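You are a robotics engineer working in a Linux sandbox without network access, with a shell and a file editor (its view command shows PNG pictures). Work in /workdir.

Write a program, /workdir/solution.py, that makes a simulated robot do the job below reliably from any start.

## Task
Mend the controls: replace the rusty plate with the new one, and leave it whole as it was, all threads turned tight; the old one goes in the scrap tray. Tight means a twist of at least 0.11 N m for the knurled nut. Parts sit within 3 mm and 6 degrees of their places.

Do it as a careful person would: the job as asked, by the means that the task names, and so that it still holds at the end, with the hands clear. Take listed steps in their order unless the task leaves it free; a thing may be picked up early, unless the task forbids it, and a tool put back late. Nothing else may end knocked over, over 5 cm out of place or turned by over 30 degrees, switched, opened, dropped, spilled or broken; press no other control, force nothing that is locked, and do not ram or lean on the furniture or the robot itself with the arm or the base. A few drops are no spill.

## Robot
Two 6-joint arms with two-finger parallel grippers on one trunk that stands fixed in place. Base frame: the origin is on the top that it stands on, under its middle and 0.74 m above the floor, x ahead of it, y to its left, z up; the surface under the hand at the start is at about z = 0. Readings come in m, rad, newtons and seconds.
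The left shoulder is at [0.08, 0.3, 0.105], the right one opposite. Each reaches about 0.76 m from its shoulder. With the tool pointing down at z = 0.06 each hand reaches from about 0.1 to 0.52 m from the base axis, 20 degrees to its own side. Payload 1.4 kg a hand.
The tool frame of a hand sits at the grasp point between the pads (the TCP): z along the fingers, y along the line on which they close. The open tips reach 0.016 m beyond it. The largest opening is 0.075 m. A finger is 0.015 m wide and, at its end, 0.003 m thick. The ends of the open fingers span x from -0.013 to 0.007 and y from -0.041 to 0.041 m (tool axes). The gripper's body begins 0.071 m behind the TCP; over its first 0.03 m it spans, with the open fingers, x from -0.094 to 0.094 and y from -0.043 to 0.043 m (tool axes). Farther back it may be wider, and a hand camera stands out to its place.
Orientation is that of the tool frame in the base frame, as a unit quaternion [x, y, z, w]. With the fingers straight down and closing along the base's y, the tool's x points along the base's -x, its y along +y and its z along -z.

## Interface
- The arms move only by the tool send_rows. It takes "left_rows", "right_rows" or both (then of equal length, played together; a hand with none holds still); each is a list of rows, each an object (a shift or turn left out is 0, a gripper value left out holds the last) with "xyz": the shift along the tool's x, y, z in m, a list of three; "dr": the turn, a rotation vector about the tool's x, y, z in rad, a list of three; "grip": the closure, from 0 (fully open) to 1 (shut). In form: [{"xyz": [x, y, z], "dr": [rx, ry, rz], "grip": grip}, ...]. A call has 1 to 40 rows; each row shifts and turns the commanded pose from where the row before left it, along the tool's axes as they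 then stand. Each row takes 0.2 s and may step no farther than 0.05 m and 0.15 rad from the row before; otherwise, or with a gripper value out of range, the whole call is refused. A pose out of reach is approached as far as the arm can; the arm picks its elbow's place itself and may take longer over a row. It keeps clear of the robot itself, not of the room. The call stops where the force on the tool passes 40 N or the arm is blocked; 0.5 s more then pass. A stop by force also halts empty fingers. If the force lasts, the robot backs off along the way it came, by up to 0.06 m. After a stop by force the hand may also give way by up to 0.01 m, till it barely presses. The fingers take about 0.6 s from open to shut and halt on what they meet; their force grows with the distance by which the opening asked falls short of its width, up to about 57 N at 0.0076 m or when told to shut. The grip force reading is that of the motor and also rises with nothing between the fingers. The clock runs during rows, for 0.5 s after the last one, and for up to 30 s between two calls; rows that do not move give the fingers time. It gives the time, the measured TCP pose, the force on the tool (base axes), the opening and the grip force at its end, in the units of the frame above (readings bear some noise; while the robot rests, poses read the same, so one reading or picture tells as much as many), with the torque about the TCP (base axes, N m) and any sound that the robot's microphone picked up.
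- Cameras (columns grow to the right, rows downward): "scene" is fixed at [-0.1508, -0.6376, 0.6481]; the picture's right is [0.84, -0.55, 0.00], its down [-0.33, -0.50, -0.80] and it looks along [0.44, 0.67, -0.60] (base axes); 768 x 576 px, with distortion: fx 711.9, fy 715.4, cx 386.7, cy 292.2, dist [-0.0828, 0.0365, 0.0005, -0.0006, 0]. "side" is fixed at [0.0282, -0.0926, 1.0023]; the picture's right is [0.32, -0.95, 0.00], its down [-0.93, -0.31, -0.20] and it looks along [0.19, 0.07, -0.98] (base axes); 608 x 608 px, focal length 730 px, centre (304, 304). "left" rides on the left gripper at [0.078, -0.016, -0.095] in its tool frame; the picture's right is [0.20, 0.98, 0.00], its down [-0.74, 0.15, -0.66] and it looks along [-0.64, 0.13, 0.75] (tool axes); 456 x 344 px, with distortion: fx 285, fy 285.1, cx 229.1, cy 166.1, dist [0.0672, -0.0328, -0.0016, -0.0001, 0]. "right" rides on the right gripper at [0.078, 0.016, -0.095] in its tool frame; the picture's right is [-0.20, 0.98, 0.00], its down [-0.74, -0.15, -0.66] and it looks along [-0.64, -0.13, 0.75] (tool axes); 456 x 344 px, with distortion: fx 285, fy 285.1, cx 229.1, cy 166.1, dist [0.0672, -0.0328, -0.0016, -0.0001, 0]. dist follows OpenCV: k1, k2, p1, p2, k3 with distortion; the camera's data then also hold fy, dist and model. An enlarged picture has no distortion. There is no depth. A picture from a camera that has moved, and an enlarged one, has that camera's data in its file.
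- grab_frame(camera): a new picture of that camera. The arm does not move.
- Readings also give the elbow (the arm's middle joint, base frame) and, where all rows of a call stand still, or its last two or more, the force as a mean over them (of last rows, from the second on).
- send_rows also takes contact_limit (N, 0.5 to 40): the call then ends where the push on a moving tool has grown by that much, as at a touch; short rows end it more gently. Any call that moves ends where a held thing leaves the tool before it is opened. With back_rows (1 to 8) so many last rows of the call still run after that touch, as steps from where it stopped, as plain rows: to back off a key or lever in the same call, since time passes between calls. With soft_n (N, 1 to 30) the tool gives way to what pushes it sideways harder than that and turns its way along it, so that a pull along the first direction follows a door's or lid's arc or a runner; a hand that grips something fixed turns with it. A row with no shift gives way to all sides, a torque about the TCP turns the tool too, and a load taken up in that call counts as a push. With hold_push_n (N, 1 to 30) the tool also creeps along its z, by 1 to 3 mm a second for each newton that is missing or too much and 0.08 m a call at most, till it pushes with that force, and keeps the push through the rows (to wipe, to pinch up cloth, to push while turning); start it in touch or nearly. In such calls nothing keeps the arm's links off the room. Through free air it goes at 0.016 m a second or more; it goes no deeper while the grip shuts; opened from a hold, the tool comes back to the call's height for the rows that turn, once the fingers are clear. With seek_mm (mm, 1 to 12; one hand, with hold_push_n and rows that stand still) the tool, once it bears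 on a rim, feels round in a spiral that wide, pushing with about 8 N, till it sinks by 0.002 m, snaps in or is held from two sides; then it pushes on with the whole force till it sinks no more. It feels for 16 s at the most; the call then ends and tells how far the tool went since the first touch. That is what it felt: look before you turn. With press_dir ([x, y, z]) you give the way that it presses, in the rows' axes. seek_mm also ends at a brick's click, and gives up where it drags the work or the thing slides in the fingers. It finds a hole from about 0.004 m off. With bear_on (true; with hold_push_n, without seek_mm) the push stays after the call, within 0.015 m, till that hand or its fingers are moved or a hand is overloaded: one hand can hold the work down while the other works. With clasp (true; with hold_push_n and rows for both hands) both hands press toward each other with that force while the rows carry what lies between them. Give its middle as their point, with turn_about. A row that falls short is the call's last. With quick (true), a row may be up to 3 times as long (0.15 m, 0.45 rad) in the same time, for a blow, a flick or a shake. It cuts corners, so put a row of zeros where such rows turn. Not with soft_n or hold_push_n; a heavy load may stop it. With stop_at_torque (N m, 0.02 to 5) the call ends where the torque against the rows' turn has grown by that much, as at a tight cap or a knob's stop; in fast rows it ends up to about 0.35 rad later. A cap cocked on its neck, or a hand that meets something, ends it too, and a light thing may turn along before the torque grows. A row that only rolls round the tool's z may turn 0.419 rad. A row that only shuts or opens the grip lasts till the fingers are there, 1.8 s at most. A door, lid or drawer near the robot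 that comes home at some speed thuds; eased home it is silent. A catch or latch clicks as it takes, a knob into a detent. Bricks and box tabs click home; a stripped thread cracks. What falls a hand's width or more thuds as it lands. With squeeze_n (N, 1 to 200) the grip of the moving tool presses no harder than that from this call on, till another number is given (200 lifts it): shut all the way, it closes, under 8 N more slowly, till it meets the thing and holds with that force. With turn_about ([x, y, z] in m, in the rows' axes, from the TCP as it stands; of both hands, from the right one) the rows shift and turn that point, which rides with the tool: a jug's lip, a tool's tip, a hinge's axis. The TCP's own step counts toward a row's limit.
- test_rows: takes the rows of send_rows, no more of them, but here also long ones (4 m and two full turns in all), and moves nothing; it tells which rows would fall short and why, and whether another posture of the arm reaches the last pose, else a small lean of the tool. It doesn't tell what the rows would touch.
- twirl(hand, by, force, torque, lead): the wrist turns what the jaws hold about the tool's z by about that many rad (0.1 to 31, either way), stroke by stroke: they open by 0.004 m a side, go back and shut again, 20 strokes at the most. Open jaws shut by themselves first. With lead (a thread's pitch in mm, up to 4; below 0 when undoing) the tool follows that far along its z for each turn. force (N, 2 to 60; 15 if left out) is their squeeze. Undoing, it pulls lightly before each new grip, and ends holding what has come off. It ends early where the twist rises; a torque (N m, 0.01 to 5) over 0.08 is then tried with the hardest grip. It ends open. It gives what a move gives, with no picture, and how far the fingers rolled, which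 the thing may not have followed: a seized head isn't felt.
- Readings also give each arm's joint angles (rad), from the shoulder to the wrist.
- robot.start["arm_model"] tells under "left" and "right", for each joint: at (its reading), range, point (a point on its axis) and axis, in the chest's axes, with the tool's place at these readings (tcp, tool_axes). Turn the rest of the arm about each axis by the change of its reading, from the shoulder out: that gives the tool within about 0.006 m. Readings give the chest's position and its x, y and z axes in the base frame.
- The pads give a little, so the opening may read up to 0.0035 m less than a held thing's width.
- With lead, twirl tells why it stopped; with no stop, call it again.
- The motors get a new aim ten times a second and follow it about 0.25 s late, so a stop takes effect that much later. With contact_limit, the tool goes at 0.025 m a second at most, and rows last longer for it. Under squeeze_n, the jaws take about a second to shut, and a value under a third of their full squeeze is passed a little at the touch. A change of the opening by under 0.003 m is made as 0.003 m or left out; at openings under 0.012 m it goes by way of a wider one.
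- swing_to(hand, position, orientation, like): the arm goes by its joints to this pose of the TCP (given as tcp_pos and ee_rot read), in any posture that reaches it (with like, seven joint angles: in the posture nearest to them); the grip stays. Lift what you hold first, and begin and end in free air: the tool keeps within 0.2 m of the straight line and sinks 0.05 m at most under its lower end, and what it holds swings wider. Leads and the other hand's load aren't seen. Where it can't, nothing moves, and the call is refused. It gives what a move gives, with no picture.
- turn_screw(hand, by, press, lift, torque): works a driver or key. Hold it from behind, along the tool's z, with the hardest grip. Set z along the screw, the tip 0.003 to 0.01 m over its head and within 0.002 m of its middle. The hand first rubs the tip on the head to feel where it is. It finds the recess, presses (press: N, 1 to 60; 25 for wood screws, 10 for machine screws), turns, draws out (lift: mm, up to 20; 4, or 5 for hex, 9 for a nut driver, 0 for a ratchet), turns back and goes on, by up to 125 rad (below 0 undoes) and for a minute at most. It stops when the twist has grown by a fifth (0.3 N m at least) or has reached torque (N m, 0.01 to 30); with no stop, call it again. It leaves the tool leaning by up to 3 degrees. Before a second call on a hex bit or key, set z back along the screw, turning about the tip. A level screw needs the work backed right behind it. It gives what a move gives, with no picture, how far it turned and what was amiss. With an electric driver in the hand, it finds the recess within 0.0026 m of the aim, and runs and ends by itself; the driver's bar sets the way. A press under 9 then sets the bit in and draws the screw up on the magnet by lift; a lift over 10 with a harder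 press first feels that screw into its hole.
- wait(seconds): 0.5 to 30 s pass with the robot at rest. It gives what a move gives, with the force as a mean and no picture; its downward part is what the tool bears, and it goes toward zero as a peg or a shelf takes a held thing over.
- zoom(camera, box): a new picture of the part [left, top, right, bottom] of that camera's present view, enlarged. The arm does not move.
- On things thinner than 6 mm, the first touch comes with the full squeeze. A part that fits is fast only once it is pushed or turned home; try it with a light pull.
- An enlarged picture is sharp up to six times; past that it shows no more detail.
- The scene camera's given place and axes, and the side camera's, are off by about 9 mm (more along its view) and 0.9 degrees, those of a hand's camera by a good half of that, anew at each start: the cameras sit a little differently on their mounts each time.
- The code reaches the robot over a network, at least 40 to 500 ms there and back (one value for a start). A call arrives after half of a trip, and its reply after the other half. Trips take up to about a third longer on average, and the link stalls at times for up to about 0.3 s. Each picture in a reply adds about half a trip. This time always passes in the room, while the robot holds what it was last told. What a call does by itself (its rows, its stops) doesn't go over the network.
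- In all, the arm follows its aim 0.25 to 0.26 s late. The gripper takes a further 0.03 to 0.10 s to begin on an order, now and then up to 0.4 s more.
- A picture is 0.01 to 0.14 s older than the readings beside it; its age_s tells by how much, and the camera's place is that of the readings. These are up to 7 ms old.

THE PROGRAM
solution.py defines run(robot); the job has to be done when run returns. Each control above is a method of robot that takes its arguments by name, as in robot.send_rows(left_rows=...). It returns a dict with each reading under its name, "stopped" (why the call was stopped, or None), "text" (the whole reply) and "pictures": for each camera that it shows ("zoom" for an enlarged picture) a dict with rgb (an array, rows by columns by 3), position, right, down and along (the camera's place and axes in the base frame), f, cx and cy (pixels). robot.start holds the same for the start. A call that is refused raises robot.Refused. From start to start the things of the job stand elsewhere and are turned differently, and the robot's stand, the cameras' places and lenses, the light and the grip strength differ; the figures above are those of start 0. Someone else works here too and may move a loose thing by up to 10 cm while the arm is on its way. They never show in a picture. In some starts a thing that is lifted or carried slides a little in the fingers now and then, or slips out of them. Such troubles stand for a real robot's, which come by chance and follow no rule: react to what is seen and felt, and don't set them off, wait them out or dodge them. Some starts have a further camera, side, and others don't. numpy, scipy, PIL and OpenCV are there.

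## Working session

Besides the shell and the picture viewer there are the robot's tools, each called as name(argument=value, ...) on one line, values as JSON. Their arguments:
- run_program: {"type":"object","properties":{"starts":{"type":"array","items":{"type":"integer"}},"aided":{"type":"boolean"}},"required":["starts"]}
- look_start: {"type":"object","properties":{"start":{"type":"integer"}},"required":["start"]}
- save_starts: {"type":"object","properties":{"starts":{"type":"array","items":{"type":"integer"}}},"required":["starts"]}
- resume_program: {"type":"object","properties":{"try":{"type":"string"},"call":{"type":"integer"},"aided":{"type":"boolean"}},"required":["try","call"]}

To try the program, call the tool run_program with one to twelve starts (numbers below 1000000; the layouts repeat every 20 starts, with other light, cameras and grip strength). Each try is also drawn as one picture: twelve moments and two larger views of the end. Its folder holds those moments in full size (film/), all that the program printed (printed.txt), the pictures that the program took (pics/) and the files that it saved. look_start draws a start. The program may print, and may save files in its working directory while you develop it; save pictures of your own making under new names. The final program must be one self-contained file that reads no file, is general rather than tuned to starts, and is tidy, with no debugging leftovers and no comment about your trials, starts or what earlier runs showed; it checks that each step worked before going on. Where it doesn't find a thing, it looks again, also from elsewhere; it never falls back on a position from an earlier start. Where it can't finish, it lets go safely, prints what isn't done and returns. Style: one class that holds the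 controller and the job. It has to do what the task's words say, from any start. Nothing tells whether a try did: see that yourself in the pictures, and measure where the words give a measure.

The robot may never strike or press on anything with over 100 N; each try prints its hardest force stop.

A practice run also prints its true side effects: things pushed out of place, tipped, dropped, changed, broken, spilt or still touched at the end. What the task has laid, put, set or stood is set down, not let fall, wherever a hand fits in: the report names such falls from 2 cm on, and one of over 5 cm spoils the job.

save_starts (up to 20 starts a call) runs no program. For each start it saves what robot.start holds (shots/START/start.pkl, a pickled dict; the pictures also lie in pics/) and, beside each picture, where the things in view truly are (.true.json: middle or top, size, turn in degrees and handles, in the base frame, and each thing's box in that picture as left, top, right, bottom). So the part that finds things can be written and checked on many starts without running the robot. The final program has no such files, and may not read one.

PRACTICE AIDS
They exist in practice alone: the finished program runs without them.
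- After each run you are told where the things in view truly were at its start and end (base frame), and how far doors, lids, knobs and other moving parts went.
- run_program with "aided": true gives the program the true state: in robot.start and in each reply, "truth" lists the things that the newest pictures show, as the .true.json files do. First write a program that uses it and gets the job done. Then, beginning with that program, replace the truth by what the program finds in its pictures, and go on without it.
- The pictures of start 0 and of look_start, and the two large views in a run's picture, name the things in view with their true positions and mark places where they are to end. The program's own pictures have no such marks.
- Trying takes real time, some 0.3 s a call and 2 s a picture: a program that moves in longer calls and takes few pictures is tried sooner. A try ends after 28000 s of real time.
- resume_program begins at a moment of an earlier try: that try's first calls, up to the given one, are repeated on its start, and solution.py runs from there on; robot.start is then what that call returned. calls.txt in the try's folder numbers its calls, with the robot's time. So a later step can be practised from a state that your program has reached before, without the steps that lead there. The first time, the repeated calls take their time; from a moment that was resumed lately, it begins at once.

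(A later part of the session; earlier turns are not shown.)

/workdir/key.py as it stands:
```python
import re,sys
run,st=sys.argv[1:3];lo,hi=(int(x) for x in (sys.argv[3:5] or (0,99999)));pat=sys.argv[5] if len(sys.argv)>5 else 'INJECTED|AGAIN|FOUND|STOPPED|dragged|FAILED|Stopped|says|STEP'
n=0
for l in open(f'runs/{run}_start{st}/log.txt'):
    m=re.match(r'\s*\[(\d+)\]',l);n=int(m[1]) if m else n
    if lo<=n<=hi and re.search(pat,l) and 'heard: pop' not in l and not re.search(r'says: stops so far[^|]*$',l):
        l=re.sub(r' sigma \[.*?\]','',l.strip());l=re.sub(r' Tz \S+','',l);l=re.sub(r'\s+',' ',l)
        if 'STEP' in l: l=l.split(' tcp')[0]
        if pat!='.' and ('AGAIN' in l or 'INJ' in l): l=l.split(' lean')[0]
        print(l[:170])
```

```bash
cd /workdir && python3 key.py 040 16 277 345 . | cut -c1-260 | grep -v 'fit tray\|FOUND.*tray' | head -40; sed -n 296,304p runs/040_start16/calls.txt | cut -c1-250
```

```text
[277] fit rusty plate share 0.90 n 106 at [-85.47 -57.83 3.84]
[277] fit rusty plate share 0.92 n 161 at [-85.43 -54.29 1.26]
[277] FOUND after 4 calls rusty plate [-85. -55. 0.] tilt 6 yaw -0 | true ([-84.0, -55.0, 1.0], 180, -90.0)
[281] fit rusty plate share 0.89 n 173 at [-84.8 -55.45 0.03]
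[285] fit rusty plate share 0.85 n 193 at [-84.96 -56.23 0.33]
[286] taking R t 489 tcp [-84.2 -55.5 22.2] lean [0.3 0.3] yaw 89.5 F [-1.0, -4.1, 10.2] w 51.5 0.1
[287] took R t 491 tcp [-98. -56.2 21.9] lean [-3.1 0. ] yaw 89.1 F [-2.2, -1.2, 10.0] w 0.0 2.1
[288] send_rows says: right hand out of reach, approached as far as the arm can: row 1 (row 1: the arm can't take that pose from this posture; short by 0.0 m and 0.052 ra
[288] AGAIN scrap 2 R t 492 tcp [-100. -56.9 23.3] lean [-3.6 -0.1] yaw 89.0 F [-1.3, -0.6, 0.1] w 51.8 0.0
[294] fit rusty plate share 0.95 n 145 at [-82.46 -57.05 1.51]
[296] fit rusty plate share 0.95 n 145 at [-82.36 -56.98 1.1 ]
[296] fit rusty plate share 0.94 n 161 at [-81.65 -55.51 0.97]
[296] FOUND after 4 calls rusty plate [-82. -56. 0.] tilt 6 yaw -0 | true ([-81.0, -55.0, 1.0], 180, -90.0)
[300] fit rusty plate share 0.89 n 167 at [-81.77 -55.72 0.44]
[302] fit rusty plate share 0.89 n 171 at [-82.03 -56.37 0.16]
[302] taking R t 514 tcp [-65.5 -54.7 26.7] lean [ 2.1 -0.4] yaw 89.7 F [-2.0, 1.0, 19.5] w 50.8 0.2
[303] took R t 516 tcp [-49.4 -53.2 27.7] lean [5.6 0.2] yaw 90.0 F [0.5, -1.1, 19.7] w 0.0 13.5
[304] AGAIN scrap 3 R t 518 tcp [-70.5 -54.1 27.3] lean [ 0.7 -0.1] yaw 90.4 F [-3.7, 0.8, 20.3] w 51.5 0.1
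[310] fit rusty plate share 0.97 n 148 at [-82.55 -57.1 1.74]
[312] fit rusty plate share 0.97 n 148 at [-82.5 -57.02 1.49]
[312] fit rusty plate share 0.96 n 164 at [-81.91 -55.11 1.86]
[312] FOUND after 4 calls rusty plate [-82. -56. 1.] tilt 7 yaw -0 | true ([-81.0, -55.0, 1.0], 180, -90.0)
[316] fit rusty plate share 0.90 n 168 at [-81.76 -55.54 0.73]
[321] fit rusty plate share 0.87 n 198 at [-81.79 -56.46 0.58]
[322] taking R t 542 tcp [-81.3 -53.1 21.6] lean [-0.8 1. ] yaw 89.5 F [1.5, 3.2, 14.1] w 50.8 0.1
[323] took R t 544 tcp [-88.9 -54.2 17.7] lean [-2.3 0.6] yaw 89.1 F [-0.6, 2.7, 11.1] w 0.0 28.0
[324] AGAIN scrap 4 R t 546 tcp [-95.8 -56.6 19. ] lean [-3.6 0.3] yaw 89.3 F [-3.5, 2.9, 11.7] w 51.5 0.1
[330] fit rusty plate share 0.96 n 161 at [-62.26 -59.57 2.29]
[332] fit rusty plate share 0.97 n 162 at [-62.33 -59.59 2.51]
[332] fit rusty plate share 0.66 n 120 at [-62.81 -57.11 -1.47]
[332] FOUND after 4 calls rusty plate [-62. -60. 4.] tilt 2 yaw -1 | true ([-62.0, -58.0, 1.0], 180, -90.0)
[336] fit rusty plate share 0.95 n 146 at [-61.91 -61.39 2.52]
[340] fit rusty plate share 0.95 n 186 at [-63.05 -60.92 1.89]
[341] taking R t 570 tcp [ -62.9 -111.3 21.7] lean [ 0. -1.9] yaw 89.7 F [0.1, 0.7, 11.6] w 50.8 0.1
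[342] took R t 572 tcp [ -57.6 -110.7 17.6] lean [ 1.2 -1.9] yaw 89.8 F [-1.2, -3.4, 6.2] w 0.0 31.9
[343] AGAIN scrap 5 R t 574 tcp [ -75.2 -112. 17.4] lean [-3.2 -1.9] yaw 89.8 F [-2.1, 1.0, 9.3] w 51.5 0.1
296 504.0 s grab_frame
297 506.0 s test_rows
298 507.9 s send_rows
299 512.4 s send_rows
300 512.4 s grab_frame
301 513.9 s send_rows
302 514.0 s grab_frame
303 516.5 s send_rows
304 517.7 s send_rows
```

```bash
cd /workdir && python3 build.py log && cp solution.py solution_log041.py && cat tw.py summ.py
```

```text
1741 lines
import re,glob,sys,numpy as np
for f in sorted(glob.glob(f'runs/{sys.argv[1]}_start*/log.txt')):
    out=[];rolled=[];step=''
    for l in open(f):
        if 'STEP' in l or 'AGAIN retighten' in l:
            step=l.split()[2];out.append('|' if step!='retighten' else '\n      R:')
        m=re.search(r'tightened \[(.*?)\].*Tz (\S+) w \S+ (\S+)',l)
        if m:
            v=np.array(m[1].split(),float);fr=float(m[2])-v[-1];out.append('%d'%(100*v.mean())+('(%d)'%round(100*fr) if out[-1][-1] in '|:' else ''));g=m[3]
    s=' '.join(out).strip('| ')
    if s: print(f[9:16],g,s)
import sys,glob,re,ast,os
for d in sorted(glob.glob('runs/%s_start*'%sys.argv[1]),key=lambda s:int(s.split('start')[1])):
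    f=d+'/log.txt' if os.path.exists(d+'/log.txt') else d+'/printed.txt'
    print('==',d)
    for l in open(f):
        if re.search(sys.argv[2],l): print('  ',l.strip()[:int(sys.argv[3]) if len(sys.argv)>3 else 170])
```

run_program(starts=[32,33,34,35,36,37,38,39,40,41,42,43])

```text
start 32: the program ran to its end; ended at 1321 s after 747 calls; force stops 0; side effects: none; picture: runs/041_start32/film.png
truly, at the start (base frame, m): new plate middle [0.284, 0.22, 0.02], turned -102.0 degrees; knurled nut middle [0.232, 0.028, 0.047], turned -90.0 degrees; dome knob middle [0.232, 0.028, 0.062], turned -90.0 degrees; knurled nut middle [0.232, -0.02, 0.047], turned -90.0 degrees; dome knob middle [0.232, -0.02, 0.062], turned -90.0 degrees; knurled nut middle [0.232, -0.068, 0.047], turned -90.0 degrees; dome knob middle [0.232, -0.068, 0.062], turned -90.0 degrees; rusty plate middle [0.232, -0.02, 0.043], turned -90.0 degrees; scrap tray top [0.276, -0.256, 0.004], turned -110.0 degrees; scrap tray middle [0.276, -0.256, 0.014], turned -110.0 degrees; control parts board middle [0.237, 0.23, 0.01], turned -102.0 degrees; control leaflet middle [0.523, -0.028, 0.133], turned -88.0 degrees; yellow patch lead middle [0.353, -0.566, 0.003]; blue patch lead middle [0.271, -0.566, 0.003]; control jig middle [0.232, -0.02, 0.032], turned -90.0 degrees; carton middle [0.197, 0.61, 0.009], turned 0.0 degrees
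truly, at the end (base frame, m): new plate middle [0.231, -0.02, 0.043], turned -91.0 degrees; knurled nut middle [0.232, 0.028, 0.047], turned -161.0 degrees; dome knob middle [0.232, 0.028, 0.062], turned -90.0 degrees; knurled nut middle [0.232, -0.02, 0.047], turned -127.0 degrees; dome knob middle [0.232, -0.02, 0.062], turned -89.0 degrees; knurled nut middle [0.231, -0.068, 0.047], turned -74.0 degrees; dome knob middle [0.231, -0.068, 0.062], turned -90.0 degrees; rusty plate middle [0.28, -0.245, 0.005], turned -111.0 degrees; scrap tray top [0.276, -0.256, 0.004], turned -110.0 degrees; scrap tray middle [0.276, -0.256, 0.014], turned -110.0 degrees; control parts board middle [0.237, 0.23, 0.01], turned -102.0 degrees; blue patch lead middle [0.271, -0.566, 0.003]; red patch lead middle [0.189, -0.567, 0.003]; yellow patch lead middle [0.353, -0.566, 0.003]; carton middle [0.067, 0.61, 0.011], turned 0.0 degrees; yellow plug middle [0.333, -0.65, 0.006], turned 96.0 degrees
truly, parts that move: shipping box right back ear turns from 90 (shut) to 0 (open) degrees: 0 at the start, 0 to 0 on the way, 0 at the end
285 AGAIN scrap 0
335 AGAIN fit_nut 0

start 33: the program ran to its end; ended at 1382 s after 672 calls; force stops 0; side effects: none; picture: runs/041_start33/film.png
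truly, at the start (base frame, m): new plate middle [0.306, 0.331, 0.02], turned -82.0 degrees; knurled nut middle [0.282, 0.128, 0.047], turned -90.0 degrees; dome knob middle [0.282, 0.128, 0.062], turned -90.0 degrees; dome knob middle [0.282, 0.08, 0.062], turned -90.0 degrees; dome knob middle [0.282, 0.032, 0.062], turned -90.0 degrees; rusty plate middle [0.282, 0.08, 0.043], turned -90.0 degrees; scrap tray top [0.267, -0.17, 0.004], turned -115.0 degrees; control parts board middle [0.259, 0.325, 0.01], turned -82.0 degrees; yellow patch lead middle [0.403, -0.466, 0.003]; scrap tray middle [0.267, -0.17, 0.014], turned -115.0 degrees; blue patch lead middle [0.321, -0.466, 0.003]; red patch lead middle [0.239, -0.467, 0.003]; control jig middle [0.282, 0.08, 0.032], turned -90.0 degrees; yellow plug middle [0.383, -0.55, 0.006], turned 96.0 degrees; yellow plug middle [0.423, -0.55, 0.006], turned 65.0 degrees; blue plug middle [0.341, -0.55, 0.006], turned 87.0 degrees
truly, at the end (base frame, m): new plate middle [0.281, 0.081, 0.043], turned -91.0 degrees; knurled nut middle [0.281, 0.129, 0.047], turned -93.0 degrees; dome knob middle [0.281, 0.129, 0.062], turned -91.0 degrees; knurled nut middle [0.281, 0.081, 0.047], turned -29.0 degrees; dome knob middle [0.281, 0.081, 0.062], turned -91.0 degrees; knurled nut middle [0.281, 0.033, 0.047], turned -108.0 degrees; dome knob middle [0.281, 0.033, 0.062], turned -91.0 degrees; rusty plate middle [0.27, -0.172, 0.005], turned -113.0 degrees; scrap tray top [0.273, -0.174, 0.004], turned -115.0 degrees; control parts board middle [0.259, 0.325, 0.01], turned -82.0 degrees; red patch lead middle [0.239, -0.467, 0.003]; blue patch lead middle [0.321, -0.466, 0.003]; scrap tray middle [0.273, -0.174, 0.014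], turned -115.0 degrees; yellow patch lead middle [0.403, -0.466, 0.003]; red plug middle [0.259, -0.55, 0.006], turned 86.0 degrees; red plug middle [0.219, -0.55, 0.006], turned 90.0 degrees
250 AGAIN scrap 0

start 34: the program ran to its end; ended at 1208 s after 689 calls; force stops 0; side effects: none; picture: runs/041_start34/film.png
truly, at the start (base frame, m): new plate middle [0.309, 0.278, 0.02], turned -93.0 degrees; dome knob middle [0.282, 0.078, 0.062], turned -90.0 degrees; knurled nut middle [0.282, 0.03, 0.047], turned -90.0 degrees; dome knob middle [0.282, 0.03, 0.062], turned -90.0 degrees; knurled nut middle [0.282, -0.018, 0.047], turned -90.0 degrees; dome knob middle [0.282, -0.018, 0.062], turned -90.0 degrees; rusty plate middle [0.282, 0.03, 0.043], turned -90.0 degrees; scrap tray top [0.251, -0.226, 0.004], turned -86.0 degrees; control parts board middle [0.261, 0.28, 0.01], turned -93.0 degrees; scrap tray middle [0.251, -0.226, 0.014], turned -86.0 degrees; yellow patch lead middle [0.403, -0.516, 0.003]; blue patch lead middle [0.321, -0.516, 0.003]; red patch lead middle [0.239, -0.517, 0.003]; control leaflet middle [0.55, 0.034, 0.133], turned -77.0 degrees; control jig middle [0.282, 0.03, 0.032], turned -90.0 degrees; yellow plug middle [0.383, -0.6, 0.006], turned 96.0 degrees
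truly, at the end (base frame, m): new plate middle [0.282, 0.031, 0.043], turned -91.0 degrees; knurled nut middle [0.282, 0.078, 0.047], turned -78.0 degrees; dome knob middle [0.282, 0.078, 0.062], turned -90.0 degrees; knurled nut middle [0.282, 0.03, 0.047], turned -23.0 degrees; dome knob middle [0.282, 0.03, 0.062], turned -91.0 degrees; knurled nut middle [0.282, -0.018, 0.047], turned -75.0 degrees; dome knob middle [0.282, -0.018, 0.062], turned -90.0 degrees; rusty plate middle [0.252, -0.22, 0.005], turned -86.0 degrees; scrap tray top [0.251, -0.226, 0.004], turned -86.0 degrees; control parts board middle [0.261, 0.28, 0.01], turned -93.0 degrees; red patch lead middle [0.239, -0.517, 0.003]; scrap tray middle [0.251, -0.226, 0.014], turned -86.0 degrees; blue patch lead middle [0.321, -0.516, 0.003]; yellow patch lead middle [0.403, -0.516, 0.003]; red plug middle [0.259, -0.6, 0.006], turned 86.0 degrees; blue plug middle [0.301, -0.6, 0.006], turned 125.0 degrees
259 AGAIN scrap 0

start 35: the program ran to its end; ended at 1181 s after 703 calls; force stops 0; side effects: none; picture: runs/041_start35/film.png
truly, at the start (base frame, m): new plate middle [0.285, 0.289, 0.02], turned -95.0 degrees; knurled nut middle [0.232, 0.078, 0.047], turned -90.0 degrees; dome knob middle [0.232, 0.078, 0.062], turned -90.0 degrees; knurled nut middle [0.232, 0.03, 0.047], turned -90.0 degrees; dome knob middle [0.232, 0.03, 0.062], turned -90.0 degrees; knurled nut middle [0.232, -0.018, 0.047], turned -90.0 degrees; dome knob middle [0.232, -0.018, 0.062], turned -90.0 degrees; rusty plate middle [0.232, 0.03, 0.043], turned -90.0 degrees; scrap tray top [0.211, -0.206, 0.004], turned -104.0 degrees; control parts board middle [0.237, 0.293, 0.01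], turned -95.0 degrees; scrap tray middle [0.211, -0.206, 0.014], turned -104.0 degrees; yellow patch lead middle [0.353, -0.516, 0.003]; blue patch lead middle [0.271, -0.516, 0.003]; control leaflet middle [0.515, 0.008, 0.133], turned -92.0 degrees; red patch lead middle [0.189, -0.517, 0.003]; control jig middle [0.232, 0.03, 0.032], turned -90.0 degrees
truly, at the end (base frame, m): new plate middle [0.233, 0.031, 0.043], turned -92.0 degrees; knurled nut middle [0.234, 0.078, 0.047], turned -114.0 degrees; dome knob middle [0.234, 0.078, 0.062], turned -90.0 degrees; knurled nut middle [0.233, 0.03, 0.047], turned -43.0 degrees; dome knob middle [0.233, 0.03, 0.062], turned -91.0 degrees; knurled nut middle [0.232, -0.018, 0.047], turned -96.0 degrees; dome knob middle [0.232, -0.018, 0.062], turned -89.0 degrees; rusty plate middle [0.213, -0.206, 0.005], turned -104.0 degrees; scrap tray top [0.211, -0.206, 0.004], turned -104.0 degrees; control parts board middle [0.237, 0.293, 0.01], turned -95.0 degrees; blue patch lead middle [0.271, -0.516, 0.003]; red patch lead middle [0.189, -0.517, 0.003]; scrap tray middle [0.211, -0.206, 0.014], turned -104.0 degrees; yellow patch lead middle [0.353, -0.516, 0.003]; blue plug middle [0.251, -0.6, 0.006], turned 125.0 degrees; blue plug middle [0.291, -0.6, 0.006], turned 87.0 degrees
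truly, parts that move: shipping box right back ear turns from 90 (shut) to 0 (open) degrees: 0 at the start, 0 to 0 on the way, 0 at the end
270 AGAIN scrap 0

start 36: the program ran to its end; ended at 1421 s after 723 calls; force stops 0; side effects: none; picture: runs/041_start36/film.png
truly, at the start (base frame, m): new plate middle [0.321, 0.289, 0.02], turned -85.0 degrees; knurled nut middle [0.282, 0.078, 0.047], turned -90.0 degrees; dome knob middle [0.282, 0.078, 0.062], turned -90.0 degrees; knurled nut middle [0.282, 0.03, 0.047], turned -90.0 degrees; dome knob middle [0.282, 0.03, 0.062], turned -90.0 degrees; knurled nut middle [0.282, -0.018, 0.047], turned -90.0 degrees; dome knob middle [0.282, -0.018, 0.062], turned -90.0 degrees; rusty plate middle [0.282, 0.03, 0.043], turned -90.0 degrees; scrap tray top [0.24, -0.236, 0.004], turned -97.0 degrees; control parts board middle [0.273, 0.285, 0.01], turned -85.0 degrees; scrap tray middle [0.24, -0.236, 0.014], turned -97.0 degrees; yellow patch lead middle [0.403, -0.516, 0.003]; blue patch lead middle [0.321, -0.516, 0.003]; red patch lead middle [0.239, -0.517, 0.003]; control jig middle [0.282, 0.03, 0.032], turned -90.0 degrees; control leaflet middle [0.552, -0.025, 0.133], turned -93.0 degrees
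truly, at the end (base frame, m): new plate middle [0.282, 0.031, 0.043], turned -91.0 degrees; knurled nut middle [0.282, 0.078, 0.047], turned -61.0 degrees; dome knob middle [0.282, 0.078, 0.062], turned -90.0 degrees; knurled nut middle [0.282, 0.03, 0.047], turned -21.0 degrees; dome knob middle [0.282, 0.03, 0.062], turned -88.0 degrees; knurled nut middle [0.282, -0.018, 0.047], turned -96.0 degrees; dome knob middle [0.282, -0.018, 0.062], turned -89.0 degrees; rusty plate middle [0.242, -0.239, 0.005], turned -97.0 degrees; scrap tray top [0.24, -0.236, 0.004], turned -97.0 degrees; control parts board middle [0.273, 0.285, 0.01], turned -85.0 degrees; scrap tray middle [0.24, -0.236, 0.014], turned -97.0 degrees; red patch lead middle [0.239, -0.517, 0.003]; blue patch lead middle [0.321, -0.516, 0.003]; yellow patch lead middle [0.403, -0.516, 0.003]; red plug middle [0.259, -0.6, 0.006], turned 86.0 degrees; red plug middle [0.219, -0.6, 0.006], turned 90.0 degrees
truly, parts that move: shipping box right side turns from 90 (shut) to 0 (open) degrees: 0 at the start, 0 to 0 on the way, 0 at the end; shipping box right lid wing turns from 90 (shut) to 0 (open) degrees: 0 at the start, 0 to 0 on the way, 0 at the end
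271 AGAIN scrap 0
327 AGAIN fit_nut 0

start 37: the program ran to its end; ended at 1090 s after 660 calls; force stops 0; side effects: none; picture: runs/041_start37/film.png
truly, at the start (base frame, m): new plate middle [0.309, 0.317, 0.02], turned -76.0 degrees; knurled nut middle [0.282, 0.128, 0.047], turned -90.0 degrees; dome knob middle [0.282, 0.128, 0.062], turned -90.0 degrees; knurled nut middle [0.282, 0.08, 0.047], turned -90.0 degrees; dome knob middle [0.282, 0.08, 0.062], turned -90.0 degrees; knurled nut middle [0.282, 0.032, 0.047], turned -90.0 degrees; dome knob middle [0.282, 0.032, 0.062], turned -90.0 degrees; rusty plate middle [0.282, 0.08, 0.043], turned -90.0 degrees; scrap tray top [0.316, -0.206, 0.004], turned -103.0 degrees; scrap tray middle [0.316, -0.206, 0.014], turned -103.0 degrees; control parts board middle [0.263, 0.305, 0.01], turned -76.0 degrees; yellow patch lead middle [0.403, -0.466, 0.003]; blue patch lead middle [0.321, -0.466, 0.003]; red patch lead middle [0.239, -0.467, 0.003]; control jig middle [0.282, 0.08, 0.032], turned -90.0 degrees; yellow plug middle [0.383, -0.55, 0.006], turned 96.0 degrees
truly, at the end (base frame, m): new plate middle [0.281, 0.081, 0.043], turned -90.0 degrees; knurled nut middle [0.282, 0.128, 0.047], turned -19.0 degrees; dome knob middle [0.282, 0.128, 0.062], turned -90.0 degrees; knurled nut middle [0.282, 0.08, 0.047], turned -61.0 degrees; dome knob middle [0.282, 0.08, 0.062], turned -91.0 degrees; knurled nut middle [0.282, 0.032, 0.047], turned -111.0 degrees; dome knob middle [0.282, 0.032, 0.062], turned -90.0 degrees; rusty plate middle [0.32, -0.196, 0.005], turned -103.0 degrees; scrap tray top [0.316, -0.206, 0.004], turned -103.0 degrees; control parts board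 middle [0.263, 0.305, 0.01], turned -76.0 degrees; red patch lead middle [0.239, -0.467, 0.003]; blue patch lead middle [0.321, -0.466, 0.003]; scrap tray middle [0.316, -0.206, 0.014], turned -103.0 degrees; red plug middle [0.259, -0.55, 0.006], turned 86.0 degrees; yellow patch lead middle [0.403, -0.466, 0.003]; red plug middle [0.219, -0.55, 0.006], turned 90.0 degrees
255 AGAIN scrap 0

start 38: the program ran to its end; ended at 1142 s after 699 calls; force stops 0; side effects: none; picture: runs/041_start38/film.png
truly, at the start (base frame, m): new plate middle [0.29, 0.258, 0.02], turned -113.0 degrees; knurled nut middle [0.282, 0.078, 0.047], turned -90.0 degrees; dome knob middle [0.282, 0.078, 0.062], turned -90.0 degrees; knurled nut middle [0.282, 0.03, 0.047], turned -90.0 degrees; dome knob middle [0.282, 0.03, 0.062], turned -90.0 degrees; knurled nut middle [0.282, -0.018, 0.047], turned -90.0 degrees; dome knob middle [0.282, -0.018, 0.062], turned -90.0 degrees; rusty plate middle [0.282, 0.03, 0.043], turned -90.0 degrees; scrap tray top [0.3, -0.26, 0.004], turned -96.0 degrees; scrap tray middle [0.3, -0.26, 0.014], turned -96.0 degrees; control parts board middle [0.246, 0.276, 0.01], turned -113.0 degrees; yellow patch lead middle [0.403, -0.516, 0.003]; blue patch lead middle [0.321, -0.516, 0.003]; red patch lead middle [0.239, -0.517, 0.003]; control jig middle [0.282, 0.03, 0.032], turned -90.0 degrees; control leaflet middle [0.569, 0.024, 0.133], turned -97.0 degrees
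truly, at the end (base frame, m): new plate middle [0.282, 0.029, 0.043], turned -91.0 degrees; knurled nut middle [0.282, 0.078, 0.047], turned -105.0 degrees; dome knob middle [0.282, 0.078, 0.062], turned -90.0 degrees; knurled nut middle [0.282, 0.03, 0.047], turned -60.0 degrees; dome knob middle [0.282, 0.03, 0.062], turned -91.0 degrees; knurled nut middle [0.282, -0.018, 0.047], turned -84.0 degrees; dome knob middle [0.282, -0.018, 0.062], turned -87.0 degrees; rusty plate middle [0.307, -0.26, 0.005], turned -96.0 degrees; scrap tray top [0.307, -0.262, 0.004], turned -97.0 degrees; control parts board middle [0.246, 0.276, 0.01], turned -113.0 degrees; scrap tray middle [0.307, -0.262, 0.014], turned -97.0 degrees; red patch lead middle [0.239, -0.517, 0.003]; blue patch lead middle [0.321, -0.516, 0.003]; red plug middle [0.219, -0.6, 0.006], turned 90.0 degrees; red plug middle [0.259, -0.6, 0.006], turned 86.0 degrees; yellow patch lead middle [0.403, -0.516, 0.003]
truly, parts that move: shipping box right side turns from 90 (shut) to 0 (open) degrees: 0 at the start, 0 to 0 on the way, 0 at the end; shipping box right lid wing turns from 90 (shut) to 0 (open) degrees: 0 at the start, 0 to 0 on the way, 0 at the end
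255 AGAIN scrap 0

start 39: the program ran to its end; ended at 1174 s after 673 calls; force stops 0; side effects: none; picture: runs/041_start39/film.png
truly, at the start (base frame, m): new plate middle [0.252, 0.256, 0.02], turned -97.0 degrees; knurled nut middle [0.232, 0.078, 0.047], turned -90.0 degrees; dome knob middle [0.232, 0.078, 0.062], turned -90.0 degrees; knurled nut middle [0.232, 0.03, 0.047], turned -90.0 degrees; dome knob middle [0.232, 0.03, 0.062], turned -90.0 degrees; knurled nut middle [0.232, -0.018, 0.047], turned -90.0 degrees; dome knob middle [0.232, -0.018, 0.062], turned -90.0 degrees; rusty plate middle [0.232, 0.03, 0.043], turned -90.0 degrees; scrap tray top [0.258, -0.235, 0.004], turned -106.0 degrees; scrap tray middle [0.258, -0.235, 0.014], turned -106.0 degrees; control parts board middle [0.204, 0.262, 0.01], turned -97.0 degrees; yellow patch lead middle [0.353, -0.516, 0.003]; blue patch lead middle [0.271, -0.516, 0.003]; control leaflet middle [0.52, 0.026, 0.133], turned -87.0 degrees; red patch lead middle [0.189, -0.517, 0.003]; yellow plug middle [0.373, -0.6, 0.006], turned 65.0 degrees
truly, at the end (base frame, m): new plate middle [0.232, 0.03, 0.043], turned -91.0 degrees; knurled nut middle [0.232, 0.079, 0.047], turned -106.0 degrees; dome knob middle [0.232, 0.079, 0.062], turned -93.0 degrees; knurled nut middle [0.232, 0.031, 0.047], turned -32.0 degrees; dome knob middle [0.232, 0.031, 0.062], turned -90.0 degrees; knurled nut middle [0.232, -0.017, 0.047], turned -74.0 degrees; dome knob middle [0.232, -0.017, 0.062], turned -90.0 degrees; rusty plate middle [0.263, -0.225, 0.005], turned -106.0 degrees; scrap tray top [0.258, -0.235, 0.004], turned -106.0 degrees; scrap tray middle [0.258, -0.235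, 0.014], turned -106.0 degrees; control parts board middle [0.204, 0.262, 0.01], turned -97.0 degrees; red patch lead middle [0.189, -0.517, 0.003]; blue patch lead middle [0.271, -0.516, 0.003]; yellow patch lead middle [0.353, -0.516, 0.003]; red plug middle [0.209, -0.6, 0.006], turned 86.0 degrees; blue plug middle [0.251, -0.6, 0.006], turned 125.0 degrees
250 AGAIN scrap 0

start 40: the program ran to its end; ended at 1081 s after 659 calls; force stops 0; side effects: none; picture: runs/041_start40/film.png
truly, at the start (base frame, m): new plate middle [0.272, 0.197, 0.02], turned -127.0 degrees; knurled nut middle [0.232, 0.028, 0.047], turned -90.0 degrees; dome knob middle [0.232, 0.028, 0.062], turned -90.0 degrees; knurled nut middle [0.232, -0.02, 0.047], turned -90.0 degrees; dome knob middle [0.232, -0.02, 0.062], turned -90.0 degrees; knurled nut middle [0.232, -0.068, 0.047], turned -90.0 degrees; dome knob middle [0.232, -0.068, 0.062], turned -90.0 degrees; rusty plate middle [0.232, -0.02, 0.043], turned -90.0 degrees; scrap tray top [0.274, -0.266, 0.004], turned -75.0 degrees; scrap tray middle [0.274, -0.266, 0.014], turned -75.0 degrees; control parts board middle [0.233, 0.225, 0.01], turned -127.0 degrees; control leaflet middle [0.535, -0.07, 0.133], turned -85.0 degrees; yellow patch lead middle [0.353, -0.566, 0.003]; control jig middle [0.232, -0.02, 0.032], turned -90.0 degrees; red patch lead middle [0.189, -0.567, 0.003]; blue plug middle [0.291, -0.65, 0.006], turned 87.0 degrees
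truly, at the end (base frame, m): new plate middle [0.231, -0.02, 0.043], turned -91.0 degrees; knurled nut middle [0.232, 0.027, 0.047], turned -87.0 degrees; dome knob middle [0.232, 0.027, 0.062], turned -90.0 degrees; knurled nut middle [0.231, -0.021, 0.047], turned -102.0 degrees; dome knob middle [0.231, -0.021, 0.062], turned -90.0 degrees; knurled nut middle [0.231, -0.069, 0.047], turned -99.0 degrees; dome knob middle [0.231, -0.069, 0.062], turned -90.0 degrees; rusty plate middle [0.276, -0.268, 0.005], turned 105.0 degrees; scrap tray top [0.274, -0.266, 0.004], turned -75.0 degrees; scrap tray middle [0.274, -0.266, 0.014], turned -75.0 degrees; control parts board middle [0.233, 0.225, 0.01], turned -127.0 degrees; blue patch lead middle [0.271, -0.566, 0.003]; red patch lead middle [0.189, -0.567, 0.003]; yellow patch lead middle [0.353, -0.566, 0.003]; blue plug middle [0.291, -0.65, 0.006], turned 87.0 degrees; control jig middle [0.231, -0.021, 0.032], turned -91.0 degrees
truly, parts that move: shipping box right lid wing turns from 90 (shut) to 0 (open) degrees: 0 at the start, 0 to 0 on the way, 0 at the end; shipping box right back ear turns from 90 (shut) to 0 (open) degrees: 0 at the start, 0 to 0 on the way, 0 at the end
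239 AGAIN scrap 0

start 41: the program ran to its end; ended at 1247 s after 703 calls; force stops 0; side effects: none; picture: runs/041_start41/film.png
truly, at the start (base frame, m): new plate middle [0.286, 0.306, 0.02], turned -99.0 degrees; knurled nut middle [0.232, 0.128, 0.047], turned -90.0 degrees; dome knob middle [0.232, 0.128, 0.062], turned -90.0 degrees; knurled nut middle [0.232, 0.08, 0.047], turned -90.0 degrees; dome knob middle [0.232, 0.08, 0.062], turned -90.0 degrees; knurled nut middle [0.232, 0.032, 0.047], turned -90.0 degrees; dome knob middle [0.232, 0.032, 0.062], turned -90.0 degrees; rusty plate middle [0.232, 0.08, 0.043], turned -90.0 degrees; scrap tray top [0.209, -0.197, 0.004], turned -64.0 degrees; control parts board middle [0.239, 0.313, 0.01], turned -99.0 degrees; yellow patch lead middle [0.353, -0.466, 0.003]; scrap tray middle [0.209, -0.197, 0.014], turned -64.0 degrees; blue patch lead middle [0.271, -0.466, 0.003]; control jig middle [0.232, 0.08, 0.032], turned -90.0 degrees; yellow plug middle [0.373, -0.55, 0.006], turned 65.0 degrees; control leaflet middle [0.491, 0.083, 0.133], turned -82.0 degrees
truly, at the end (base frame, m): new plate middle [0.232, 0.081, 0.043], turned -91.0 degrees; knurled nut middle [0.232, 0.129, 0.047], turned -28.0 degrees; dome knob middle [0.232, 0.129, 0.062], turned -93.0 degrees; knurled nut middle [0.232, 0.081, 0.047], turned -62.0 degrees; dome knob middle [0.232, 0.081, 0.062], turned -90.0 degrees; knurled nut middle [0.232, 0.033, 0.047], turned -103.0 degrees; dome knob middle [0.232, 0.033, 0.062], turned -91.0 degrees; rusty plate middle [0.21, -0.188, 0.005], turned -64.0 degrees; scrap tray top [0.216, -0.196, 0.004], turned -65.0 degrees; control parts board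 middle [0.239, 0.313, 0.01], turned -99.0 degrees; red patch lead middle [0.189, -0.467, 0.003]; blue patch lead middle [0.271, -0.466, 0.003]; scrap tray middle [0.216, -0.196, 0.014], turned -65.0 degrees; yellow patch lead middle [0.353, -0.466, 0.003]; red plug middle [0.209, -0.55, 0.006], turned 86.0 degrees; blue plug middle [0.251, -0.55, 0.006], turned 125.0 degrees
245 TROUBLE slipped
245 AGAIN scrap 0
282 AGAIN scrap 1

start 42: the program ran to its end; ended at 1220 s after 663 calls; force stops 0; side effects: none; picture: runs/041_start42/film.png
truly, at the start (base frame, m): new plate middle [0.291, 0.33, 0.02], turned -102.0 degrees; knurled nut middle [0.282, 0.128, 0.047], turned -90.0 degrees; dome knob middle [0.282, 0.128, 0.062], turned -90.0 degrees; knurled nut middle [0.282, 0.08, 0.047], turned -90.0 degrees; dome knob middle [0.282, 0.08, 0.062], turned -90.0 degrees; knurled nut middle [0.282, 0.032, 0.047], turned -90.0 degrees; dome knob middle [0.282, 0.032, 0.062], turned -90.0 degrees; rusty plate middle [0.282, 0.08, 0.043], turned -90.0 degrees; scrap tray top [0.297, -0.166, 0.004], turned -91.0 degrees; control parts board middle [0.244, 0.34, 0.01], turned -102.0 degrees; scrap tray middle [0.297, -0.166, 0.014], turned -91.0 degrees; yellow patch lead middle [0.403, -0.466, 0.003]; blue patch lead middle [0.321, -0.466, 0.003]; red patch lead middle [0.239, -0.467, 0.003]; control jig middle [0.282, 0.08, 0.032], turned -90.0 degrees; control leaflet middle [0.584, 0.077, 0.133], turned -91.0 degrees
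truly, at the end (base frame, m): new plate middle [0.282, 0.08, 0.043], turned -91.0 degrees; knurled nut middle [0.281, 0.129, 0.047], turned -24.0 degrees; dome knob middle [0.281, 0.129, 0.062], turned -90.0 degrees; knurled nut middle [0.282, 0.081, 0.047], turned -26.0 degrees; dome knob middle [0.282, 0.081, 0.062], turned -90.0 degrees; knurled nut middle [0.282, 0.033, 0.047], turned -34.0 degrees; dome knob middle [0.282, 0.033, 0.062], turned -91.0 degrees; rusty plate middle [0.299, -0.168, 0.005], turned -91.0 degrees; scrap tray top [0.297, -0.166, 0.004], turned -91.0 degrees; control parts board middle [0.244, 0.34, 0.01], turned -102.0 degrees; red patch lead middle [0.239, -0.467, 0.003]; blue patch lead middle [0.321, -0.466, 0.003]; red plug middle [0.219, -0.55, 0.006], turned 90.0 degrees; red plug middle [0.259, -0.55, 0.006], turned 86.0 degrees; scrap tray middle [0.297, -0.166, 0.014], turned -91.0 degrees; blue plug middle [0.301, -0.55, 0.006], turned 125.0 degrees
257 AGAIN scrap 0

start 43: the program ran to its end; ended at 1116 s after 678 calls; force stops 0; side effects: none; picture: runs/041_start43/film.png
truly, at the start (base frame, m): new plate middle [0.339, 0.36, 0.02], turned -83.0 degrees; knurled nut middle [0.282, 0.178, 0.047], turned -90.0 degrees; dome knob middle [0.282, 0.178, 0.062], turned -90.0 degrees; knurled nut middle [0.282, 0.13, 0.047], turned -90.0 degrees; dome knob middle [0.282, 0.13, 0.062], turned -90.0 degrees; knurled nut middle [0.282, 0.082, 0.047], turned -90.0 degrees; dome knob middle [0.282, 0.082, 0.062], turned -90.0 degrees; rusty plate middle [0.282, 0.13, 0.043], turned -90.0 degrees; scrap tray top [0.235, -0.137, 0.004], turned -102.0 degrees; yellow patch lead middle [0.403, -0.416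, 0.003]; control parts board middle [0.292, 0.354, 0.01], turned -83.0 degrees; blue patch lead middle [0.321, -0.416, 0.003]; control leaflet middle [0.59, 0.183, 0.133], turned -100.0 degrees; control jig middle [0.282, 0.13, 0.032], turned -90.0 degrees; red patch lead middle [0.239, -0.417, 0.003]; yellow plug middle [0.383, -0.5, 0.006], turned 96.0 degrees
truly, at the end (base frame, m): new plate middle [0.284, 0.13, 0.043], turned -93.0 degrees; knurled nut middle [0.286, 0.178, 0.047], turned -110.0 degrees; dome knob middle [0.286, 0.178, 0.062], turned -110.0 degrees; knurled nut middle [0.284, 0.13, 0.047], turned -110.0 degrees; dome knob middle [0.284, 0.13, 0.062], turned -90.0 degrees; knurled nut middle [0.282, 0.082, 0.047], turned -90.0 degrees; dome knob middle [0.282, 0.082, 0.062], turned -88.0 degrees; rusty plate middle [0.232, -0.149, 0.005], turned -103.0 degrees; scrap tray top [0.235, -0.137, 0.004], turned -102.0 degrees; control parts board middle [0.292, 0.354, 0.01], turned -83.0 degrees; red patch lead middle [0.239, -0.417, 0.003]; blue patch lead middle [0.321, -0.416, 0.003]; red plug middle [0.259, -0.5, 0.006], turned 86.0 degrees; blue plug middle [0.301, -0.5, 0.006], turned 125.0 degrees; red plug middle [0.219, -0.5, 0.006], turned 90.0 degrees; yellow patch lead middle [0.403, -0.416, 0.003]
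247 AGAIN scrap 0
524 AGAIN fit_knob 0
```

```bash
cd /workdir && python3 tw.py 041; python3 key.py 041 43 495 560 . | cut -c1-170; python3 key.py 041 32 312 345 . | cut -c1-170;  python3 key.py 041 36 305 335 . | cut -c1-170
```

```text
start32 56.9 25(4) 27 | 20(8) 24 | 24(6) 23 
      R: 25(6) 28 16 27 26 22
start33 59.2 29(7) 22 | 25(7) 23 | 24(6) 25 
      R: 24(7) 25 28 22 29 30
start34 54.0 26(7) 25 | 24(7) 23 | 24(6) 26 
      R: 26(6) 22 20 25 18 28
start35 56.3 26(5) 29 | 23(7) 20 | 15(8) 27 
      R: 23(7) 29 19 22 27 27
start36 50.1 15(7) 16 | 24(6) 26 | 22(7) 21 
      R: 15(6) 24 23 25 19 16
start37 52.1 28(5) 24 | 23(5) 26 | 26(5) 25 
      R: 23(5) 21 26 22 19 26
start38 51.6 26(6) 25 | 25(6) 24 | 24(5) 24 
      R: 24(5) 20 24 27 24 22
start39 60.4 23(8) 23 | 27(7) 26 | 28(5) 34 
      R: 25(5) 25 30 30 24 27
start40 57.2 19(7) 21 | 19(7) 25 | 26(6) 28 
      R: 28(6) 28 24 25 24 26
start41 60.1 26(7) 25 | 33(6) 29 | 19(6) 24 
      R: 21(7) 24 14 25 26 28
start42 54.8 26(6) 24 | 32(5) 27 | 28(5) 24 
      R: 22(6) 21 24 21 24 21
start43 54.1 20(4) 25 | 25(6) 20 | 25(5) 18 
      R: 26(4) 22 19 23 22 23
[496] settled L t 920 tcp [-0.3 1.5 60.3] lean [-0.4 0.3] yaw -6.7 F [-0.4, -0.3, 1.2] w 26.5 0.1
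[499] tightened [0.27 0.28 0.16] L t 925 tcp [ 0.5 0.8 60.2] lean [-0.2 -0.1] yaw -61.7 F [-1.4, 2.4, -0.3] w 14.6 53.5
[511] settled L t 936 tcp [ -1.4 -47.8 60.2] lean [-0.3 0.1] yaw -14.0 F [-1.1, -0.9, -0.2] w 26.5 0.0
[514] tightened [0.24 0.3 0.12] L t 940 tcp [ 0.7 -48.5 60.2] lean [-0.3 -0.3] yaw -68.7 F [0.4, -3.5, 3.2] w 14.6 53.9
[515] settled L t 942 tcp [ 0.6 -48.1 60.1] lean [0.1 0.2] yaw -14.2 F [-0.7, 0.6, -0.1] w 25.6 0.1
[518] tightened [0.29 0.3 0.12] L t 947 tcp [ 0.6 -48.6 60.3] lean [ 0.1 -0.2] yaw -69.2 F [1.3, -2.3, 1.2] w 14.6 54.1
[521] STEP fit_knob knob0 L t 949
[524] fit knob share 0.00 n 0 at [92.31 39.68 0.35]
[524] AGAIN fit_knob 0 L t 953 tcp [81.1 44.5 50.6] lean [ 0.2 -0.2] yaw -65.7 F [4.0, -2.2, 0.6] w 37.4 0.1
[529] fit knob share 0.97 n 105 at [140.95 4.07 1.79]
[531] fit knob share 0.76 n 100 at [142.38 1.88 1.09]
[533] fit knob share 0.81 n 108 at [142.01 1.69 1.81]
[536] fit knob share 0.75 n 79 at [143.8 1.49 0.3 ]
[538] fit knob share 0.53 n 74 at [143.85 2.41 0.18]
[543] taking L t 979 tcp [143.7 2.3 17.7] lean [-0.1 0.1] yaw -90.6 F [1.3, -1.3, 0.0] w 37.4 0.0
[544] took L t 981 tcp [143.5 1.7 17.8] lean [0. 0.1] yaw -90.6 F [0.2, 0.1, -0.1] w 17.8 41.0
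[545] lifted L t 982 tcp [142.1 1.7 40.5] lean [-0.3 0.3] yaw -90.7 F [0.1, 0.1, -1.0] w 17.8 41.5
[548] fit held share 0.91 n 87 at [ 1.75 49.64 74.02]
[550] fit jig share 0.84 n 188 at [-0.82 -1.23 0.08]
[554] down 63 [0. 0.] foot 63.0 L t 990 tcp [ 0.8 46. 80.2] lean [ 0.3 -0.9] yaw -72.7 F [-0.7, -0.2, 3.2] w 17.8 41.7
[555] circled foot 63.1 L t 998 tcp [ 0.9 46.1 80.3] lean [ 0.6 -0.9] yaw -72.6 F [-1.3, 0.5, 3.1] w 17.8 41.4
[560] down 63 [0. 0.] foot 63.2 L t 1002 tcp [ 0.2 46.6 80.4] lean [ 0.1 -0.9] yaw -72.4 F [2.8, -2.3, 5.3] w 17.8 42.0
[312] fit held share 0.87 n 166 at [ 47.95 241.4 42.53]
[315] fit held share 0.91 n 174 at [-1.52 1.21 74.7 ]
[318] fit jig share 0.81 n 95 at [-0.76 -0.01 -0.25]
[322] down 63 [0. 0.] foot 59.3 L t 592 tcp [ 0.5 -0.2 68.8] lean [-1.2 -1.1] yaw -90.4 F [1.0, -3.2, 1.4] w 33.4 33.5
[326] down 51 [0. 0.] foot 46.3 L t 597 tcp [-0.3 1. 55.8] lean [-1.3 -1.1] yaw -90.2 F [0.7, -0.5, -0.1] w 33.4 33.3
[327] plate foot 42.5 L t 598 tcp [-0.2 0.1 52. ] lean [-1.1 -1.1] yaw -90.2 F [0.5, -1.0, 2.1] w 33.4 33.5
[332] fit new plate share 0.89 n 194 at [ 0.51 0.74 43.12]
[332] height on post [0.51 0.74 1.12] L t 602 tcp [ 0.1 1.1 77. ] lean [-1.4 -0.6] yaw -90.2 F [1.3, 0.3, -0.6] w 52.4 0.1
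[332] STEP fit_nut nut0 L t 602
[335] fit nut share 0.00 n 0 at [-70.25 42.03 0.39]
[335] AGAIN fit_nut 0 L t 607 tcp [-77.8 46.3 49.2] lean [ 0.3 -0.5] yaw -72.5 F [1.1, -1.2, 2.1] w 30.4 0.2
[340] fit nut share 0.28 n 23 at [-2.81 -1.77 50.87]
[341] fit nut share 0.29 n 25 at [-4.3 47.56 56.17]
[342] fit nut share 0.35 n 26 at [ -3.23 -50.13 49.93]
[343] fit nut share 0.37 n 22 at [ 9.43 -15.55 46.37]
[344] fit nut share 0.51 n 36 at [22.48 76.85 26.22]
[306] fit jig share 0.80 n 86 at [-0.26 0.01 0.14]
[312] down 63 [0. 0.] foot 60.2 L t 634 tcp [-0.2 0.7 70.6] lean [ 0. -1.5] yaw -90.1 F [1.7, -2.1, 0.8] w 33.3 29.8
[318] down 51 [0. 0.] foot 48.2 L t 642 tcp [ 1.1 -0.4 58.7] lean [ 0.2 -1.7] yaw -90.0 F [0.3, -0.9, 0.5] w 33.3 30.9
[319] plate foot 42.8 L t 643 tcp [ 1.4 -0. 53.3] lean [ 0.3 -1.8] yaw -90.0 F [1.2, -1.9, 1.7] w 33.3 30.0
[324] fit new plate share 0.80 n 163 at [-0.16 0.3 44.02]
[324] height on post [-0.15 0.3 2.02] L t 648 tcp [ 1.8 0.6 81. ] lean [-0.4 -1.3] yaw -89.8 F [-2.4, 3.5, -2.6] w 52.5 0.0
[324] STEP fit_nut nut0 L t 648
[327] fit nut share 0.00 n 0 at [-69.67 52.61 0.21]
[327] AGAIN fit_nut 0 L t 654 tcp [-75. 46.8 49.9] lean [ 0.3 -0.3] yaw -57.0 F [1.7, -0.4, 2.4] w 31.5 0.1
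[332] fit nut share 0.35 n 28 at [-0.64 -1.93 50.51]
[333] fit nut share 0.34 n 23 at [ -3.67 -51.98 46.98]
[334] fit nut share 0.42 n 24 at [-1.17 44.99 48.31]
```

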